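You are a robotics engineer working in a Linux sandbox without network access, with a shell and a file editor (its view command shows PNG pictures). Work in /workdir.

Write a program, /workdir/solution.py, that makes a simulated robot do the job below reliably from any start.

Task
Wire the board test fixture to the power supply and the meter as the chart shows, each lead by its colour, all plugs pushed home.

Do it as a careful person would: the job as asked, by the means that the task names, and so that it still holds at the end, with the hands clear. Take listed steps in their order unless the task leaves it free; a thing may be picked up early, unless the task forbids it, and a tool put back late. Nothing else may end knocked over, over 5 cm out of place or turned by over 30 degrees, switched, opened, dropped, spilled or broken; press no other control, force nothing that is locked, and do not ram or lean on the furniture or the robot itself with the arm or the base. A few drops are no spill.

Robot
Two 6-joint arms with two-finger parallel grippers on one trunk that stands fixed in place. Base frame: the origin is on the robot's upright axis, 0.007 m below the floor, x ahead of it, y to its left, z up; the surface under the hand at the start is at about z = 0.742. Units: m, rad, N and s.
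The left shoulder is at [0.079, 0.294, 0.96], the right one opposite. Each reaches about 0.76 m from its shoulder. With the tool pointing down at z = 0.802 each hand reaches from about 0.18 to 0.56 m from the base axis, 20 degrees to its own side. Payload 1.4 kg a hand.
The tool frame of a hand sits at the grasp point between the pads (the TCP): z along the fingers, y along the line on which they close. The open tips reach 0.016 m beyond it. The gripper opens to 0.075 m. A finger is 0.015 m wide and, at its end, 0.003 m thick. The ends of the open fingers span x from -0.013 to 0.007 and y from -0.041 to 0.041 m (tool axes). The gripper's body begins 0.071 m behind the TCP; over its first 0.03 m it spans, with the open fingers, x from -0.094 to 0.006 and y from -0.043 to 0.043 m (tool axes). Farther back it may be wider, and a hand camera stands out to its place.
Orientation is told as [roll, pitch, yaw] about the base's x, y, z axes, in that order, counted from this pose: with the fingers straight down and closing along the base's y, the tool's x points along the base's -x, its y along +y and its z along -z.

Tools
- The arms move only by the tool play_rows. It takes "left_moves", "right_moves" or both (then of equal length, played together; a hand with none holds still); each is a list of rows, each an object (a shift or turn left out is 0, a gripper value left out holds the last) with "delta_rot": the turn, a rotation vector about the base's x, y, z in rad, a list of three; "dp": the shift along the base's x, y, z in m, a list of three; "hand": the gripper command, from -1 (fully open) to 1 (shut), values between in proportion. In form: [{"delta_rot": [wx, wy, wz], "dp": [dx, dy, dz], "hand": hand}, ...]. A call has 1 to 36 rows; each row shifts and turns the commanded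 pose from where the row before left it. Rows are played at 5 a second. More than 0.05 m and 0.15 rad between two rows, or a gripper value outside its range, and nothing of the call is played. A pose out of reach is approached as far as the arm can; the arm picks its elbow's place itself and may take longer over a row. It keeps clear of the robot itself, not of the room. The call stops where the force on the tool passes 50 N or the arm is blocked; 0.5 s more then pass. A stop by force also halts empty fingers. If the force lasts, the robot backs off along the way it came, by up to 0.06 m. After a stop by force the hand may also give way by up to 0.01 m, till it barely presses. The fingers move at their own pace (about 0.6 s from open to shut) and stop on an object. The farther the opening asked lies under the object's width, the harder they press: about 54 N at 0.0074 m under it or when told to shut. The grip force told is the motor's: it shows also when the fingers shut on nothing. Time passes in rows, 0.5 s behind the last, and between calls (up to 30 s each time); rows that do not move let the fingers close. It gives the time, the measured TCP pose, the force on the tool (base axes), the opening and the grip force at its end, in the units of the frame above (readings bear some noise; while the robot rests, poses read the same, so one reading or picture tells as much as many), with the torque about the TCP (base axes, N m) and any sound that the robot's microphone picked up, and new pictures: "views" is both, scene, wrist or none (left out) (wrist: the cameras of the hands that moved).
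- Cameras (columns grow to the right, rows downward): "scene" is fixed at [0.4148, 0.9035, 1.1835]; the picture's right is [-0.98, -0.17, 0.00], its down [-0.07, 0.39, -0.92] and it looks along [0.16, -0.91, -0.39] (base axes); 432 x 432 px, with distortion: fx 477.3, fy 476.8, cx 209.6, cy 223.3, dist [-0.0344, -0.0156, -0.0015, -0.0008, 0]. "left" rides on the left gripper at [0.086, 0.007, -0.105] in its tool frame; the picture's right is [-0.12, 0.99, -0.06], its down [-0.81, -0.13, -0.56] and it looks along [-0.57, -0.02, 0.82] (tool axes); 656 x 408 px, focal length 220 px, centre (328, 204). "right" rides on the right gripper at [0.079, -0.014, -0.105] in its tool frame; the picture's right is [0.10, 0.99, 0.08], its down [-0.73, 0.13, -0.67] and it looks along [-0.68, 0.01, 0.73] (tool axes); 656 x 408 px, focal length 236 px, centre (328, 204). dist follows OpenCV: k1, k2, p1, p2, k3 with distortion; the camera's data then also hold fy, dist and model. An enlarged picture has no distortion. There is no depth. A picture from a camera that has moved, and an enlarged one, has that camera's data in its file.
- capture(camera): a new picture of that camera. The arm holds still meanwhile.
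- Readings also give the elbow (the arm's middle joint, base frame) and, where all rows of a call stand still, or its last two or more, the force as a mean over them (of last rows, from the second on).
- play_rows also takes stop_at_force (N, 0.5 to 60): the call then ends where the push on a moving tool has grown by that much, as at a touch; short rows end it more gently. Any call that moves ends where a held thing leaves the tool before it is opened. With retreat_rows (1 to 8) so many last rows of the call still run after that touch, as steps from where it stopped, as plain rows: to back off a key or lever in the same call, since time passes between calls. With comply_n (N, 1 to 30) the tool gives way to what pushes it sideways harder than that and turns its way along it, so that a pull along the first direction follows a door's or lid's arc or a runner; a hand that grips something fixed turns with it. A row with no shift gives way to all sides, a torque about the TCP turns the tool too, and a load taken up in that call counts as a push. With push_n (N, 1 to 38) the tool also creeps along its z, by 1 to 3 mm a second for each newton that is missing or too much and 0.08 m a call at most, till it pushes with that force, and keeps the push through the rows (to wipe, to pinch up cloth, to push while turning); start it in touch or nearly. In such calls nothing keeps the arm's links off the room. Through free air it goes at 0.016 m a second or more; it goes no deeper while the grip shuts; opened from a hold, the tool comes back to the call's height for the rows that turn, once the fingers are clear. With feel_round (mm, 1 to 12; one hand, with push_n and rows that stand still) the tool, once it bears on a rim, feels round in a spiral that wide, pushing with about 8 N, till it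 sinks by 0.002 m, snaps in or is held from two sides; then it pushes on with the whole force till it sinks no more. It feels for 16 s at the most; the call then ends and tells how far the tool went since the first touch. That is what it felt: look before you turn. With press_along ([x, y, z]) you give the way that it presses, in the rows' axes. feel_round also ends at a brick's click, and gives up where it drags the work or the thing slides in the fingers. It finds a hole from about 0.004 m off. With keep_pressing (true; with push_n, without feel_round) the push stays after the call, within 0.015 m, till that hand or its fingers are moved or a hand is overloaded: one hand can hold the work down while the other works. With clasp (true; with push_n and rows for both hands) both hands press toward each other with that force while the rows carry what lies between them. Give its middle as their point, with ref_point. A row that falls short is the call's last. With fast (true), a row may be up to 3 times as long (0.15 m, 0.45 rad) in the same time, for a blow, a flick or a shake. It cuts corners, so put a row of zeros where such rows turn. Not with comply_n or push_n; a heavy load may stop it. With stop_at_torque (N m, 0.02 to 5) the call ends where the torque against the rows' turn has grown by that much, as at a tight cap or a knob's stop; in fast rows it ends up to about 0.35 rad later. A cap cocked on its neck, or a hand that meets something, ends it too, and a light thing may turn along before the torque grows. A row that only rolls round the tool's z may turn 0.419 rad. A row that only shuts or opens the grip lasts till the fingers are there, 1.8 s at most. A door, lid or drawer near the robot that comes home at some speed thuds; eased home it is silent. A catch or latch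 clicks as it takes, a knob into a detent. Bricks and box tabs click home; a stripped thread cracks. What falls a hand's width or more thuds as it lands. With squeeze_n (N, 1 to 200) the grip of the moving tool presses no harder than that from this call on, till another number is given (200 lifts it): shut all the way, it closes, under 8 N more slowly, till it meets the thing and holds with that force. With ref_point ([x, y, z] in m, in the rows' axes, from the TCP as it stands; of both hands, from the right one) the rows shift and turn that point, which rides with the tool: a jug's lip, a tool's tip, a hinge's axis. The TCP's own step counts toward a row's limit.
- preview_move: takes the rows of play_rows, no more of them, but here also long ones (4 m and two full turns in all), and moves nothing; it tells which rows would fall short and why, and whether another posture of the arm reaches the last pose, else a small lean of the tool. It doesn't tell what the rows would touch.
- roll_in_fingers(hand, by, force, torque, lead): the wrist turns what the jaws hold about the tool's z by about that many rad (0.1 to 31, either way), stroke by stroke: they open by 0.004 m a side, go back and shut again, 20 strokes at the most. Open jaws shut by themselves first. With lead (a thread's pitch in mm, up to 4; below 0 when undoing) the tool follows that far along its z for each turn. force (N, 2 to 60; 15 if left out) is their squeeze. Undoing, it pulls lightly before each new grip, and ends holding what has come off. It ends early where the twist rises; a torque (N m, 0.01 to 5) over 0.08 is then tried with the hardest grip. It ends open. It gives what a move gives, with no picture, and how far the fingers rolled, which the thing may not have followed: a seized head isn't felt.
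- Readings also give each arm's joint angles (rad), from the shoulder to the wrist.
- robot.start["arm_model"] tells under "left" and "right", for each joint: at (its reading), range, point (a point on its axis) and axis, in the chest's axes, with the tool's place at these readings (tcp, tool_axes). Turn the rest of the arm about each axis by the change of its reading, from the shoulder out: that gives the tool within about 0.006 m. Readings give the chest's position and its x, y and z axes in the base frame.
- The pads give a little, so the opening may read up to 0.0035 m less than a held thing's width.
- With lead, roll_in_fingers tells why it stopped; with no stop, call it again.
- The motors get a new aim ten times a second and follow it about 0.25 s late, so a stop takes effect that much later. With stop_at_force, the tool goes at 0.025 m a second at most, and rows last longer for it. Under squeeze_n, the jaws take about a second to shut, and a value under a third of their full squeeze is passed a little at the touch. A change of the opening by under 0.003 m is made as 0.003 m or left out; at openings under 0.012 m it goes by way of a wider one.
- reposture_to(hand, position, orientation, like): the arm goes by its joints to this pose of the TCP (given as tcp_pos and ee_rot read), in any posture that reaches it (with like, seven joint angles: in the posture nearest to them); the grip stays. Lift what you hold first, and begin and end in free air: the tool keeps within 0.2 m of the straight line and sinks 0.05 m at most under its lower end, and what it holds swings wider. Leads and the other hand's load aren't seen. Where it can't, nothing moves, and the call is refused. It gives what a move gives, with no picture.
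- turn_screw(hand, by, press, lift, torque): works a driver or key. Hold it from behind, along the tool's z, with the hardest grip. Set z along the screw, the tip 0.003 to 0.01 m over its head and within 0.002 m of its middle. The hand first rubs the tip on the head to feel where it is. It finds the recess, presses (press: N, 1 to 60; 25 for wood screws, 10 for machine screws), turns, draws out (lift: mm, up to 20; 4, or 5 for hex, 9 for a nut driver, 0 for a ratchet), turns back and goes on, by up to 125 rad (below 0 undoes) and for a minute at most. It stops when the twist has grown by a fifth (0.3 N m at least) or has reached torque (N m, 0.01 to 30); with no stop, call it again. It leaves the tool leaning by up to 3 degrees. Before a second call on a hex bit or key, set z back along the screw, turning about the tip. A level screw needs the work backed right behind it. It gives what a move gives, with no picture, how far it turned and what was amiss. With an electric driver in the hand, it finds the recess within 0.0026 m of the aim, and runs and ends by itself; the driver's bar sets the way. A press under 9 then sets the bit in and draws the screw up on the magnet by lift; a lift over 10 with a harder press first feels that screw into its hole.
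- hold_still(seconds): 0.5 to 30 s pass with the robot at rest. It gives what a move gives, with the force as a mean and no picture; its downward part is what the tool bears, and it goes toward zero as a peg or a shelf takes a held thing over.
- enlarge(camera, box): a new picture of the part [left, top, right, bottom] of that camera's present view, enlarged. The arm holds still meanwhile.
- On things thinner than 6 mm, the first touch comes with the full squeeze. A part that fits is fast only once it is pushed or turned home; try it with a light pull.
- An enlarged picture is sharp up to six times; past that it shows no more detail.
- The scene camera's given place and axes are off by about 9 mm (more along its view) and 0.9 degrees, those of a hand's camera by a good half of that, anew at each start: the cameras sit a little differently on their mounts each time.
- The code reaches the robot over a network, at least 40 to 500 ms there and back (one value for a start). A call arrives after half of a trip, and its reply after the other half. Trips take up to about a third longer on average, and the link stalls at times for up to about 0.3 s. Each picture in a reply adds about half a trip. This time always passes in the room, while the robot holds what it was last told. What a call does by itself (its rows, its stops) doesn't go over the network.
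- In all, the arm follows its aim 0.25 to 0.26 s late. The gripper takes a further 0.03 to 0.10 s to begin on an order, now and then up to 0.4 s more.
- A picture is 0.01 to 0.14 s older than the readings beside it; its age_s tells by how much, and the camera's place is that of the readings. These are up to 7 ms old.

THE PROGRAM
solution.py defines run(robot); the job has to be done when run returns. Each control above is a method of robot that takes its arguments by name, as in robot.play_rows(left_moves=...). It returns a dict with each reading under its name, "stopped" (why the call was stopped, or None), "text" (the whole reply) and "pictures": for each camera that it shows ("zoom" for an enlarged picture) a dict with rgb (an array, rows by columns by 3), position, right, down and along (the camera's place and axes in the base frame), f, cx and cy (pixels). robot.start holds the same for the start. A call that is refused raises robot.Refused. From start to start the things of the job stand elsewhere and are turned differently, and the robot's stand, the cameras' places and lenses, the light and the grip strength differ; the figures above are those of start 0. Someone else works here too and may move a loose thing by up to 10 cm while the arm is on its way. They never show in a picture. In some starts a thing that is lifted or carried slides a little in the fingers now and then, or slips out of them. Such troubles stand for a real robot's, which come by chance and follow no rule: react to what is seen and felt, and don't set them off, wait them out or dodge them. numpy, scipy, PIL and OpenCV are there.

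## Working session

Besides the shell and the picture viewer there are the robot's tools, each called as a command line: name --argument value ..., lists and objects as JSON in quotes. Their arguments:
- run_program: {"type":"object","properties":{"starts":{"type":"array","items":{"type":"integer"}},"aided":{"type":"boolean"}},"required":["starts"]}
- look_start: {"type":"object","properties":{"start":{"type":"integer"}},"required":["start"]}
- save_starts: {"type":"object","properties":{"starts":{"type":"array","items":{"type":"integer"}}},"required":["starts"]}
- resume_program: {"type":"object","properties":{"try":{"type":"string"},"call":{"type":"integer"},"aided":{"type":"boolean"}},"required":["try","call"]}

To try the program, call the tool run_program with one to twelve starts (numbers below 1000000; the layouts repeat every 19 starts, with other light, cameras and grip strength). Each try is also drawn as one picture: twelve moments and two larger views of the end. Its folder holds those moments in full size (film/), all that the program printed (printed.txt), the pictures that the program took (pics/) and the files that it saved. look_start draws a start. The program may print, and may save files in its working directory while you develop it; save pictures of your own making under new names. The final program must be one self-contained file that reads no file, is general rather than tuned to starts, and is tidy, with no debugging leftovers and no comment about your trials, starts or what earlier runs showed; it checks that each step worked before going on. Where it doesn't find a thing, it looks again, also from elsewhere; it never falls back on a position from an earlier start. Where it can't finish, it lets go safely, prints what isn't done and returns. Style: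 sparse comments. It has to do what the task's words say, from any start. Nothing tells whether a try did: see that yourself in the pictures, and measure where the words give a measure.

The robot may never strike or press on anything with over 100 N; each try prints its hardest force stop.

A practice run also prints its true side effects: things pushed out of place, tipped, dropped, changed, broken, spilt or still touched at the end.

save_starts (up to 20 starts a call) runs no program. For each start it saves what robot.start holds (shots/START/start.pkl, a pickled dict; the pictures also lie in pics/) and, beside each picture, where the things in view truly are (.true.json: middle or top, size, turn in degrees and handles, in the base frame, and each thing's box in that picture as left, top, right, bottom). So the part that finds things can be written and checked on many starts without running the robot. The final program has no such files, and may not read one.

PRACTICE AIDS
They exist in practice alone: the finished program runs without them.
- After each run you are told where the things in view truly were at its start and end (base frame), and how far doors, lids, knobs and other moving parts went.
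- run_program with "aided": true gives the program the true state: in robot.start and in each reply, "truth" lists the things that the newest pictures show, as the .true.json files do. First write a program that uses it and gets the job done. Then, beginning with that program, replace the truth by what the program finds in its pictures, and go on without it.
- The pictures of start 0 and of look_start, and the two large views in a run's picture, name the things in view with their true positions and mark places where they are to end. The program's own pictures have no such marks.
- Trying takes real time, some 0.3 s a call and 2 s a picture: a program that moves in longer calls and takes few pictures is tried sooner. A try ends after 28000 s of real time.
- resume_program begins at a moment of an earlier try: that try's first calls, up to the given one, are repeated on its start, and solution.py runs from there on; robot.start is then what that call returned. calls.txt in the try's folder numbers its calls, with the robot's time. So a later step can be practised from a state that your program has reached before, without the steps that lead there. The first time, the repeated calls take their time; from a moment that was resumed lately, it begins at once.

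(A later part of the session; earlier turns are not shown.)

```bash
cd /workdir; cat src/60_rig.py; cat src/85_hands.py
```

```text
# ---------------------------------------------------------------- the robot

ROOM, BERTH = 18 * MM, 50 * MM


class Trouble(Exception):
    """A step did not work."""


class Snag(Trouble):
    """A lead has caught on something."""


class Rig:
    """Moves and pictures, with the commanded poses kept track of."""

    def __init__(self, robot):
        self.robot = robot
        self.arms = [Arm(side, robot.start) for side in ("left", "right")]
        self.space = Space(0.85)
        self.bench = Bench(self.arms, self.space)
        self.reply = robot.start
        self.random = np.random.default_rng(0)

    def other(self, arm):
        return self.arms[arm is self.arms[0]]

    def obstacles(self, arm):
        return np.vstack([self.other(arm).balls(), self.bench.loops()])

    def call(self, control, **arguments):
        try:
            return getattr(self.robot, control)(**arguments)
        except self.robot.Refused as refusal:
            raise Trouble(f"{control} was refused: {refusal}") from None

    def play(self, arm, path, grip=None):
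        """Run an arm through a list of postures."""
        self.heard, aims = "", [arm.aim]
        for T in arm.chain(np.array(path))[1]:
            last, step = aims[-1], gap(aims[-1], T)
            count = int(max(length(step[:3]) / 0.049, length(step[3:]) / 0.149)) + 1
            aims += [nudged(last, step * (i + 1) / count) for i in range(count)]
        steps = np.round([gap(a, b) for a, b in zip(aims, aims[1:])], 7)
        for first in range(0, len(steps), 36):
            rows = [{"dp": step[:3].tolist(), "delta_rot": step[3:].tolist()} for step in steps[first:first + 36]]
            if grip is not None:
                rows[0]["hand"] = float(np.clip(1 - 2 * grip / 0.075, -1, 1))
            self.reply = self.call("play_rows", **{arm.side + "_moves": rows})
            for each in self.arms:
                each.update(self.reply)
            self.heard += " ".join(re.findall(r"^heard.*", self.reply["text"], re.MULTILINE))
            short = re.search(r"\(row (\d+):.*short by ([\d.]+) m", self.reply["text"])
            if self.reply["stopped"]:
                arm.aim = arm.read
                raise Trouble(f"the {arm.side} arm was stopped")
            if short:
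                i = first + int(short[1]) - 1
                arm.aim = nudged(aims[i], steps[i] * max(0, 1 - (float(short[2]) + MM) / (length(steps[i, :3]) + MM)))
                raise Trouble(f"the {arm.side} arm fell short")
            arm.aim = aims[first + len(rows)]

    def steps(self, arm, postures, pace=1.0):
        """Rows through the postures from the commanded one, eased in and out."""
        knots = np.array([arm.joints(arm.aim)] + list(postures))
        if not np.isfinite(knots).all():
            raise Trouble(f"out of the {arm.side} arm's reach")
        fine = np.vstack([np.linspace(a, b, 12, endpoint=False) for a, b in zip(knots, knots[1:])] + [knots[-1:]])
        T = arm.chain(fine)[1]
        shift = length(np.diff(T[:, :3, 3], axis=0))
        twist = np.linalg.norm(np.diff(T[:, :3, :3], axis=0), axis=(1, 2)) / np.sqrt(2)
        swing = abs(np.diff(fine, axis=0)).max(axis=1)
        way = np.r_[0, np.cumsum(np.max([shift / 0.042, twist / 0.135, swing / 0.2], axis=0) / pace + 1e-9)]
        count = int(np.ceil(way[-1])) + (way[-1] > 0.5)
        speeds = np.ones(count)
        speeds[[0, -1]] = 0.5
        marks = np.cumsum(speeds) / speeds.sum() * way[-1]
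        return list(np.array([np.interp(marks, way, joint) for joint in fine.T]).T)

    def grip(self, arm, opening):
        self.play(arm, [arm.joints(arm.aim)] * 3, opening)

    def room(self, arm, q, opening=None, load=None, others=None):
        """How far postures keep an arm and its load from the surroundings, from itself and from other balls."""
        balls = arm.balls(q, opening)
        room = np.minimum(apart(balls[..., :1, :], balls[..., -11:-2, :]) + 9 * MM, arm.leeway(q) + 12 * MM)
        if load is not None:
            balls = np.concatenate([balls, carried(arm.true_tool(q), load)], axis=-2)
        room = np.minimum(room, self.space.clearance(balls))
        return room if others is None else np.minimum(room, apart(balls, others))

    def fits(self, arm, q, opening):
        """Whether a posture leaves the fingertips just free and the rest of the arm some room."""
        balls = arm.balls(q, opening, fine=True)
        balls[:, 3] += np.clip(0.15 * (length(balls[:, :3] - arm.true_tool(q)[:3, 3]) - 0.03), -1.5 * MM, 7 * MM)
        return self.space.clearance(balls) > 0 and apart(balls[:1], balls[-11:-2]) > -12 * MM and arm.leeway(q) > 5 * MM

    def route(self, arm, goal, careful=True, berth=0.0):
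        """Postures that lead clear of everything to the goal, or None. A careful route also gives the leads a berth."""
        start, other = arm.joints(arm.aim), self.other(arm)
        others = np.vstack([other.balls(), carried(other.tool, other.load)])
        ends, loops = np.array([start, goal]), self.bench.loops()

        def margins(q):
            hand = carried(arm.true_tool(q), np.vstack([arm.hand(arm.opening), arm.load]))
            return np.c_[self.room(arm, q, None, arm.load, others), ROOM + careful * (apart(hand, loops) - berth)]

        tight = margins(ends)

        def clear(q):
            need = np.minimum((tight + 0.08 * length(q[:, None] - ends)[..., None]).min(axis=1), ROOM) - 2 * MM
            good = (arm.ease(q) > min(0.04, arm.ease(ends).min() - 0.001)) & (margins(q) > need).all(axis=1)
            if arm.plug and (careful or arm.plug.mate.home):
                slack = arm.plug.slack(arm.true_tool(np.vstack([ends, q])) @ arm.hold)
                good &= slack[2:] > min(0, slack[:2].min()) - 0.01
            return good

        def free(a, b):
            return clear(np.linspace(a, b, int(4 + 22 * abs(a - b).max()))).all()

        def cost(*knots):
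            tcp = arm.chain(np.vstack([np.linspace(a, b, 6) for a, b in zip(knots, knots[1:])]))[1][:, :3, 3]
            return length(np.diff(tcp, axis=0)).sum() + 0.1 * length(np.diff(knots, axis=0)).sum()

        if free(start, goal):
            return [goal]
        outward, inward = [start], [goal]
        for spread in (0.12, 0.2, 0.3, 0.45, 0.6, 0.3, 0.45, 0.6):
            shares = np.clip(self.random.uniform(-0.2, 1.2, (50, 1)), 0, 1)
            vias = start + shares * (goal - start) + self.random.normal(0, spread, (50, 6))
            for via in sorted(vias[clear(vias)], key=lambda via: cost(start, via, goal)):
                first, second = free(start, via), free(via, goal)
                if first and second:
                    return [via, goal]
                outward += [via] * int(first)
                inward += [via] * int(second)
            pairs = itertools.product(outward[-20:], inward[-20:])
            for a, b in sorted(pairs, key=lambda pair: cost(start, *pair, goal))[:200:5]:
                if free(a, b):
                    return [a, b, goal]
        return None

    def careful_route(self, arm, goal):
        return not arm.plug and self.route(arm, goal, berth=BERTH) or self.route(arm, goal)

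    def travel(self, arm, goal, grip=None, way=None):
        for tries_left in (2, 1, 0):
            way = way or (np.isfinite(goal).all() and (self.careful_route(arm, goal) or self.route(arm, goal, careful=False)))
            if not way:
                raise Trouble(f"no clear way for the {arm.side} arm")
            try:
                return self.tow(arm, way) if arm.plug else self.play(arm, self.steps(arm, way), grip)
            except Trouble as trouble:
                if self.reply["stopped"] or not tries_left or isinstance(trouble, Snag):
                    raise
                way = None

    def hindered(self, arm):
        """Whether something holds a hand back, more than the joints' friction does."""
        if length((arm.aim - arm.read)[:3, 2]) < 0.03:
            return False
        self.play(arm, arm.trembling([arm.joints(arm.aim)] * 5, np.array([1.3, 1.2, 1, 0.8, 0])))
        say("hindered", gap(arm.aim, arm.read))
        return length((arm.aim - arm.read)[:3, 2]) > 0.026

    def tow(self, arm, way):
        """Carry a lead a little at a time, and go back if it drags at something."""
        rows = np.array([arm.joints(arm.aim)] + self.steps(arm, way, 0.7))
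        gone = np.r_[0, np.cumsum(length(np.diff(arm.chain(rows)[1][:, :3, 3], axis=0)))]
        for leg in np.split(np.arange(1, len(rows)), np.flatnonzero(np.diff(gone[1:] // 0.045)) + 1):
            self.play(arm, rows[leg])
            if self.hindered(arm) and gone[leg[-1]] > 0.045:
                self.play(arm, rows[(gone > gone[leg[-1]] - 0.075) & (gone <= gone[leg[-1]])][::-1])
                raise Snag("the lead has caught on something")

    def line(self, arm, T, pace):
        """Rows that take the tool straight to a pose."""
        start = arm.true_tool(arm.joints(arm.aim))
        path = arm.solve(np.array([nudged(start, gap(start, T) * share) for share in (0.25, 0.5, 0.75, 1)]))
        if arm.ease(path).min() < 0.02:
            raise Trouble(f"out of the {arm.side} arm's reach")
        return self.steps(arm, path, pace)

    def glide(self, arm, T, shake=1.3, pace=0.15, grip=None):
        """Go straight to a pose, trembling so that the joints' friction does not hold the arm off its way."""
        rows = self.line(arm, T, pace)
        sizes = np.r_[np.ones(len(rows)), np.linspace(shake, 0.8, int(3.5 * shake)), 0]
        rows += rows[-1:] * (len(sizes) - len(rows))
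        self.play(arm, arm.trembling(rows, sizes), grip)
        if shake >= 2:
            arm.aim = nudged(arm.aim, 0.7 * gap(arm.aim, arm.read))

    def settle(self, arm, T, point, tolerance, rounds):
        """Glide to a pose until a point of the tool is there. Returns the offset that makes up for a lead's pull."""
        offset = np.zeros(3)
        for i in range(rounds):
            self.glide(arm, shifted(T, offset))
            miss = apply(T, point) - apply(arm.tool, point)
            if length(miss * [1, 1, 0.4]) < (1 + 0.18 * i) * tolerance or i == rounds - 1:
                return offset
            offset = np.clip(offset + 0.6 * miss, -8 * MM, 8 * MM)

    def withdraw(self, arm, distance=0.05):
        """Draw a hand up and back, as far as there is room."""
        tool = arm.tool
        ways = np.array([UP, unit(UP - tool[:3, 2]), -tool[:3, 2]])
        poses = shifted(tool, np.vstack([ways * distance * share for share in (1, 0.6, 0.3)]))
        q = arm.solve(poses)
        others = self.other(arm).balls()
        need = min(self.room(arm, arm.q, others=others), 8 * MM)
        good = (arm.ease(q) > 0.03) & (self.room(arm, np.nan_to_num(q), others=others) > need)
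        if good.any():
            self.glide(arm, poses[np.argmax(good)], 0, 0.25)

    def make_way(self, arm, balls, margin=0.04):
        """Take an arm out of the way of these balls, unless it is already."""
        if apart(arm.balls(), balls) > margin:
            return
        swing, reach, rise, tilt = np.array(list(itertools.product(
            np.arange(-1.0, 1.01, 0.25), (0.19, 0.24), (-0.01, 0.05, 0.12), (0.0, 0.6)))).T
        q = arm.joints(pose(attitude(swing, tilt), arm.shoulder + rz(swing)[..., 0] * (reach + 0.12 * tilt)[:, None]
                            + np.outer(rise + 0.1 * tilt, UP)))
        q = q[arm.ease(q) > 0.1]
        q = q[self.room(arm, q, others=self.obstacles(arm)) > ROOM]
        if len(q):
            gain = np.minimum(apart(arm.balls(q), balls), margin + 0.04) - 0.01 * length(q - arm.q)
            self.travel(arm, q[np.argmax(gain)])

    def face(self, arm, points, distance, liking, share=1.0):
        """Go where the camera sees that share of the points; liking rates directions to the eye and postures."""
        points = np.reshape(points, (-1, 3))
        target, count, draw = points.mean(axis=0), 12000, self.random.uniform
        R = attitude(heading(target - arm.shoulder) + draw(-2.3, 2.3, count), draw(-0.6, 1.4, count), draw(-0.9, 0.9, count))
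        pixels = np.c_[draw((0.3, 0.2), (0.7, 0.45), (count, 2)) * arm.lens.size, np.ones(count)]
        mount, opening = arm.true_mount(), arm.opening if arm.plug else IDLE
        offsets = apply(mount, unit(pixels @ np.linalg.inv(arm.lens.K).T) * draw(*distance, (count, 1)))
        q = arm.joints(pose(R, target - (R @ offsets[..., None])[..., 0]))
        q = q[arm.ease(q) > 0.1]
        cameras = arm.true_tool(q) @ mount
        x = apply(inverse(cameras), points) @ arm.lens.K.T
        uv = x[..., :2] / np.maximum(x[..., 2:], 1e-4)
        framed = ((uv > 6) & (uv < arm.lens.size - 6)).all(axis=2)
        columns, rows = np.moveaxis(np.int32(uv * framed[..., None]), -1, 0)
        arm.lens.T, arm.lens.balls = mount, arm.hand(opening, fine=True)
        framed = (framed * arm.lens.unhidden()[rows, columns]).mean(axis=1) >= share
        q, eyes = q[framed], cameras[framed, :3, 3]
        stretch = np.maximum(arm.chain(q)[0][:, 2, 0] - 0.5, 0)
        crowding = np.maximum(BERTH - apart(carried(arm.true_tool(q), arm.hand(0)[::4]), self.bench.loops()), 0)
        order = np.argsort(0.03 * length(q - arm.q) + 20 * stretch + 2 * crowding - liking(unit(eyes - target), q))[:600]
        others, tries = self.obstacles(arm), 4
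        for batch in np.array_split(order, len(order) // 40 + 1):
            for i in batch[self.room(arm, q[batch], others=others) > ROOM + 5 * MM] if len(batch) else ():
                balls = np.vstack([arm.links(q[i]), self.other(arm).balls(fine=True)])
                if (screened(eyes[i], points, balls) | self.space.hides(eyes[i], points)).mean() <= 1 - share:
                    way = self.careful_route(arm, q[i])
                    if way:
                        self.travel(arm, q[i], None if arm.plug else IDLE, way)
                        return True
                    tries -= 1
                    if not tries:
                        return False
        return False

    def look(self, arm, at=None, zoom=1.0):
        """A picture from an arm's camera, enlarged about a point if one is given."""
        if at is None:
            picture = self.call("capture", camera=arm.side)["pictures"][arm.side]
        else:
            half = arm.lens.size / np.clip(zoom, 1.1, 6) / 2
            middle = np.clip(arm.lens.project(at, arm.true_camera(arm.q)), half, arm.lens.size - half)
            box = [int(round(edge)) for edge in np.r_[middle - half, middle + half]]
            picture = self.call("enlarge", camera=arm.side, box=box)["pictures"]["zoom"]
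        view = View(picture)
        view.arm = arm
        view.q = arm.joints(view.read @ inverse(arm.mount))
        view.T = arm.true_camera(view.q)
        view.balls = np.vstack([arm.balls(view.q, fine=True), self.other(arm).balls(fine=True)])
        return view
# ---------------------------------------------------------------- picking up and handing over

def gripping(arm, plug, hold):
    return -2.8 * MM < arm.opening - span(plug, hold) < 0.8 * MM


def shift_between(A, B):
    """How far the plug's ends lie apart in two poses."""
    return length(apply(A, ENDS) - apply(B, ENDS)).max()


def refit(view, plug, T, spread, tool, trust=0.0):
    """A held plug's pose, allowing that it may have slid or swung between the fingers of that tool.

    One picture tells its distance poorly, so that may change only as much as it moves across the picture, plus the trust.
    """
    slides = [pose(p=slide * MM * UP) for slide in (0, -6, 6)]
    _, best, score = best_fit([view], [(plug, T @ slide, 0.04 * bool(i)) for i, slide in enumerate(slides)], spread)
    if score < 0.5:
        pivot = tool @ pose(p=0.01 * UP)
        guesses = [(plug, pivot @ pose(ry(swing)) @ inverse(pivot) @ T, 0.15 * abs(swing))
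                   for swing in np.arange(-60, 61, 15) * DEG]
        guesses += [(plug, shifted(T, aside), 0.05) for aside in ring(3 * spread[:3].min(), 0)[::6] @ view.T[:3, :3].T]
        _, moved, _ = best_fit([view], guesses, 1.5 * spread)
        _, moved, better = best_fit([view], [(plug, moved @ slide, 0) for slide in slides], spread)
        if better > max(score + 0.15, 0.5) + 0.15 * length(gap(T, moved)[3:]):
            best, score = moved, better
    ray, moves = unit(T[:3, 3] - view.eye), apply(best, ENDS) - apply(T, ENDS)
    farther, limit = (moves @ ray).mean(), 0.7 * length(np.cross(moves, ray)).mean() + trust
    return shifted(best, ray * (np.clip(farther, -limit, limit) - farther)) if score > 0.3 else T


def inspect(rig, arm):
    """See how the plug sits in the fingers."""
    if not gripping(arm, arm.plug, arm.hold):
        raise Trouble("the plug has slipped out of the fingers")
    T, closing = arm.tool @ arm.hold, abs(arm.hold[1, :3])
    T = refit(close_up(rig, arm, T), arm.plug, T, spreads(2.5 - 1.7 * closing, 1.2 + 5 * closing), arm.tool)
    arm.hold = inverse(arm.tool) @ T


def grasp(rig, plug, arm, end, hold, opening):
    def look_again(doubt):
        upright = abs(plug.T[2, :3])
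        spread = spreads(doubt * (1 - 0.7 * upright), 1 + 2 * upright)
        views = [close_up(rig, arm, plug.T)]
        _, T, score = best_fit(views, [(plug, plug.T, 0)], spread)
        if score < 0.6:
            guesses = [(plug, shifted(plug.T, aside), 0.08) for aside in ring(3 * doubt * MM, 0)[::4]]
            _, T, score = best_fit(views, guesses + [(plug, T, 0)], spread)
        if score > 0.4:
            plug.T = T
        elif not insistent:
            raise Trouble("the plug is not to be seen where it was")
        return plug.T @ inverse(hold)

    tool = plug.T @ inverse(hold)
    # A plug that has been found in the same place again is just hidden from this camera.
    insistent = any(length((tool - earlier)[:3, 3]) < 0.025 for earlier in plug.approaches)
    plug.approaches.append(tool)
    above = arm.solve(raised(tool, 0.04))
    rig.make_way(rig.other(arm), arm.balls(above))
    rig.travel(arm, above, opening)
    rig.glide(arm, raised(tool, 0.018), 2)
    tool = look_again(3)
    ground = apply(plug.T, plug.parts[0])[:, 2].min()
    # Touching the table with the fingertips gives the deepest grip, and the plug's true height.
    touch = fingertips(tool, opening)[:, 2].min() < ground + 1.5 * MM and ground < rig.bench.ground(plug.T[:3, 3]) + 3 * MM
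    rig.glide(arm, shifted(tool, -2.5 * MM * touch * UP), pace=0.1)
    plug.T = shifted(plug.T, touch * np.clip((arm.tool - tool)[2, 3], -2 * MM, 2 * MM) * UP)
    tool = look_again(1.5)
    if length((tool - arm.tool)[:3, 3] @ tool[:3, :3] * [1, 0.5, 1]) > 1.3 * MM:
        rig.settle(arm, shifted(tool, 2 * MM * touch * UP), 0.01 * UP, MM, 4)
        rig.glide(arm, shifted(tool, -MM * touch * UP), 0.6)
    rig.grip(arm, 0)
    say("grip", arm.opening)
    if not gripping(arm, plug, hold):
        raise Trouble("the fingers did not close on the plug")
    arm.plug, arm.hold, arm.end = plug, squared(hold), end


def lift_off(rig, arm):
    """Lift what has been grasped, unless it turns out to be fast to something."""
    tool = arm.tool
    rig.withdraw(arm)
    if rig.hindered(arm):
        arm.plug = None
        rig.glide(arm, tool)
        raise Trouble("the plug is not free")
    inspect(rig, arm)


def carry(rig, arm, point, places, costs):
    """Take a point of the held plug to the cheapest of the places that the hand can reach."""
    count, draw = len(places), rig.random.uniform
    R = attitude(heading(places - arm.shoulder) + draw(-2.4, 2.4, count), draw(-1.2, 1.5, count), draw(-1.2, 1.2, count))
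    q = arm.joints(pose(R, places - R @ apply(arm.hold, point)))
    q = q[np.argsort(0.15 * length(q - arm.q) + costs)]
    q = q[arm.ease(q) > 0.12][:60]
    for goal in q[rig.room(arm, q) > ROOM + 5 * MM][:1] if len(q) else ():
        hand = arm.chain(goal)[1][:3, 3]
        rig.make_way(rig.other(arm), np.vstack([arm.balls(goal), strung(hand, hand - UP, (0.1, 0.2), 0.05)]))
        rig.travel(arm, goal)


def hoist(rig, arm):
    """Lift a lead high over its other end, so that its cord can't catch on a corner."""
    plug = arm.plug
    anchor, here = plug.mate.T[:3, 3], (arm.tool @ arm.hold)[:3, 3]
    best = unit(UP - 0.6 * rig.bench.row()[:3, 1] + 0.4 * unit(here - anchor))
    ways = unit(best + rig.random.normal(0, 0.25, (3000, 3)))
    with contextlib.suppress(Trouble):
        try:
            carry(rig, arm, np.zeros(3), anchor + ways * (plug.tether - 0.025), -3 * ways @ best)
        except Snag:
            plug.tether = max(length(arm.tool[:3, 3] - anchor), min(plug.tether, rig.bench.stretch(plug)))


def clearing(rig, plug, socket):
    """A spot on the table within a lead's length of a socket, where a plug is easy to pick up."""
    bench, cells = rig.bench, open_cells(rig)
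    reach = np.min([length((cells - arm.shoulder)[:, :2]) for arm in rig.arms], axis=0)
    cord = length(cells - socket)
    spare = [rig.space.distance(cells, floor=False) - 0.1, bench.inside(cells) - 0.15, cells[:, 0] - 0.32, 0.42 - reach,
             2 * (0.33 - cord), 0.4 * (cord - 0.22)]
    loose = {other.colour for other in bench.plugs if not other.standing} - {plug.colour}
    strewn = np.reshape([point for colour in loose for point in bench.cords[colour]], (-1, 3))
    crowd = np.exp(-(length(cells[:, None] - strewn) / 0.04) ** 2).sum(axis=1)
    return cells[np.argmax(np.minimum(spare, 0).sum(axis=0) - 0.06 * crowd / (crowd + 3))]


def dangle(rig, arm):
    """Let a lead hang free, which untwists it and draws it out of the others, over a good spot for its loose end."""
    plug, socket = arm.plug, rig.bench.seat(arm.plug)[:3, 3]
    spot = clearing(rig, plug, socket)
    plug.mate.T, plug.tether = pose(plug.mate.T[:3, :3], spot), 2 * WHOLE_LEAD
    offsets = rig.random.normal(0, 0.015, (4000, 3)) * rig.random.uniform(0, 3, (4000, 1))
    with contextlib.suppress(Trouble):
        for height, onward in ((WHOLE_LEAD, -0.015), (0.31, 0.03)):
            carry(rig, arm, -0.06 * UP, spot + height * UP + onward * unit(socket - spot) + offsets, 12 * length(offsets))
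            say("dangled", arm.tool[:3, 3], spot)
    plug.tether = max(LEAD, rig.bench.stretch(plug))


def hand_over(rig, giver):
    """The other hand takes the plug by its free end."""
    taker, plug, end = rig.other(giver), giver.plug, OTHER_END[giver.end]
    for _ in range(3):
        cover = cover_of(giver) + COVER[end] - COVER[giver.end]
        cover = min(cover, COVER[end]) if end == "front" else max(cover, COVER[end])
        plan, planned = abs(cover - COVER[end]) < 5 * MM and meeting(rig, giver, plug, giver.hold, end, cover, 9), giver.hold
        if not plan:
            raise Trouble("the other hand can't take the plug")
        _, offer, wait, hold = plan
        rig.make_way(taker, giver.balls(offer))
        rig.travel(giver, offer)
        rig.glide(giver, giver.true_tool(offer))
        rig.travel(taker, wait, span(plug, hold) + GAPE)
        inspect(rig, giver)
        if shift_between(planned, giver.hold) < 3 * MM:
            break
    T = giver.tool @ giver.hold
    with contextlib.suppress(Trouble):
        for back, shake, doubt in ((22 * MM, 2, 3), (0, 1.3, 1.5)):
            rig.glide(taker, T @ inverse(backed(hold, end, back)), shake)
            T = refit(close_up(rig, taker, T), plug, T, spreads(doubt, doubt), giver.tool, 0.2 * doubt * MM)
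        if shift_between(taker.tool @ hold, T) > 1.2 * MM:
            rig.settle(taker, T @ inverse(hold), 0.01 * UP, 1.3 * MM, 5)
        if shift_between(taker.tool @ hold, T) < 5 * MM:
            rig.grip(taker, 0)
    say("take", taker.opening)
    taker.hold, taker.end = hold, end
    keeper = taker if gripping(taker, plug, hold) else giver
    leaver = rig.other(keeper)
    keeper.plug, leaver.plug = plug, None
    rig.grip(leaver, span(plug, leaver.hold) + GAPE)
    with contextlib.suppress(Trouble):
        rig.glide(leaver, leaver.tool @ leaver.hold @ inverse(backed(leaver.hold, leaver.end, STANDOFF)), 0, 0.25)
    inspect(rig, keeper)


def lay_down(rig, arm, here):
    """Put what is held on a free part of the table near a point."""
    bench, plug, count, draw = rig.bench, arm.plug, 6000, rig.random.uniform
    places = np.c_[here[:2] + rig.random.normal(0, 0.14, (count, 2)), np.full(count, bench.z + 0.012)]
    tools = pose(attitude(heading(places - arm.shoulder) + draw(-1.5, 1.5, count), draw(-0.5, 0.7, count)), places)
    low = np.vstack([apply(arm.hold, np.vstack(plug.parts)[::5]), np.insert(PAD[-20:], 1, 0, axis=1)])
    tools[:, 2, 3] += bench.z + 2 * MM - apply(tools, low)[..., 2].min(axis=1)
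    free = np.min([rig.space.distance(places, floor=False), bench.inside(places) - 0.03, places[:, 0] - 0.22], axis=0)
    for other in bench.plugs:
        if other is not plug:
            free = np.minimum(free, length(places - other.T[:3, 3]) + 0.02)
    ease = arm.ease(arm.joints(tools))
    toward = ((tools @ arm.hold)[:, :3, 2] * unit(arm.shoulder - places)).sum(axis=1)
    costs = length(places - here) - 8 * np.minimum(free, 0.07) - 0.2 * np.minimum(ease, 0.4) - 0.05 * toward
    for i in np.argsort(costs):
        if free[i] > 0.02 and ease[i] > 0.12 and plug.slack(tools[i]) > 0.02:
            q = arm.solve(np.array([raised(tools[i], height) for height in (0, 0.04)]))
            if arm.ease(q).min() > 0.08 and rig.fits(arm, q[0], 0.03) and rig.room(arm, q[1], 0.03) > 0.01:
                rig.make_way(rig.other(arm), arm.balls(q[1]))
                rig.travel(arm, q[1])
                rig.glide(arm, tools[i])
                return


def cord_grips(rig, plug, spot):
    """Arms and poses for gripping the plug's cord where it lies free near a spot, the best first."""
    bench, cells, count, draw = rig.bench, open_cells(rig), 4000, rig.random.uniform
    cells = cells[(bench.inside(cells) > 0.04) & (cells[:, 0] > 0.2)]
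    centre = cells[np.argmin(length(cells - spot))]
    points, bare, maps = colour_maps(bench, overlook(rig, cells, centre), centre, 0.25)
    own = maps.pop(plug.colour)
    scores, angles = shape_scores(own * bare, CORD_SHAPE)
    good = (scores > 0.3) & (scores >= cv2.dilate(scores, np.ones((3, 3))) - 0.1) & (blur(sum(maps.values()) * bare, 7) < 0.06)
    good &= length(points - plug.mate.T[:3, 3]) > 0.12 * plug.mate.standing
    if not good.any():
        return
    picks = rig.random.integers(good.sum(), size=count)
    places, yaws = points[good][picks], angles[good][picks] + np.pi * (np.arange(count) % 2)
    tools = pose(attitude(yaws + draw(-0.2, 0.2, count), draw(-0.7, 0.6, count), draw(-0.08, 0.08, count)), places)
    tips = fingertips(tools, 0)
    tools = shifted(tools, np.c_[(places - tips.mean(axis=1))[:, :2], bench.z - tips[..., 2].min(axis=1)])
    options = [(cost, i, arm) for arm in rig.arms for ease in [arm.ease(arm.joints(tools))] for i, cost in enumerate(
        10 * length(places - spot) - scores[good][picks] + 0.03 / np.clip(ease, 0.01, 0.4) + tools[:, 2, 2]) if ease[i] > 0.08]
    for _, i, arm in sorted(options, key=lambda option: option[0]):
        q = arm.solve(np.array([raised(tools[i], height) for height in (4 * MM, 0.05)]))
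        if arm.ease(q).min() > 0.06 and rig.fits(arm, q[0], CORD_GAPE) and rig.room(arm, q[1], CORD_GAPE) > 6 * MM:
            yield arm, tools[i]


def haul(rig, plug, lost):
    """Draw a plug into the open by its cord. A lost one is taken to be beyond where the cord was last to be seen."""
    bench, anchor, spot = rig.bench, plug.mate.T[:3, 3], plug.T[:3, 3]
    seen = sorted((p for p in bench.cords[plug.colour] if length(p - anchor) < 0.4), key=lambda p: length(p - anchor))
    if lost and seen:
        spot = seen[int(0.85 * len(seen))]
    arm, tool = next(cord_grips(rig, plug, spot), (None, None))
    if arm is None:
        raise Trouble("neither the plug nor its cord can be got at")
    above = arm.solve(raised(tool, 0.05))
    rig.make_way(rig.other(arm), arm.balls(above))
    rig.travel(arm, above, CORD_GAPE)
    rig.glide(arm, shifted(tool, -2.5 * MM * UP), 2)
    rig.grip(arm, 0)
    say("cord", arm.opening, arm.side, tool[:3, 3], spot)
    if arm.opening > 4 * MM:
        raise Trouble("the fingers did not close on the cord")
    arm.plug, arm.hold = plug, pose(ry(np.pi / 2), (0.01, 0, 0.01))
    plug.tether = length(tool[:3, 3] - anchor) + 0.02 if plug.mate.standing else WHOLE_LEAD
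    rig.withdraw(arm)
    if lost:
        hoist(rig, arm)
        plug.tether -= 0.045
    goal = clearing(rig, plug, bench.seat(plug.mate)[:3, 3])
    lay_down(rig, arm, spot + unit(goal - spot) * (length(tool[:3, 3] - spot) + (0.3 if lost else 0.09)))
    plug.T, arm.plug = pose(plug.T[:3, :3], spot + 0.09 * unit(arm.tool[:3, 3] - spot)), None


def let_go(rig):
    """Lay down what is held, open both hands and draw them back."""
    for arm in sorted(rig.arms, key=lambda arm: bool(arm.plug)):
        if arm.plug:
            if arm.opening > 2 * MM and not arm.plug.standing:
                with contextlib.suppress(Trouble):
                    lay_down(rig, arm, arm.tool[:3, 3])
            arm.plug.T, arm.plug = arm.tool @ arm.hold, None
        if rig.reply[arm.side + "_grip_force"] > 3:
            rig.grip(arm, max(arm.opening + 0.01, IDLE))
        with contextlib.suppress(Trouble):
            if rig.room(arm, arm.q, others=rig.obstacles(arm)) < 0.01:
                rig.withdraw(arm, 0.07)
```

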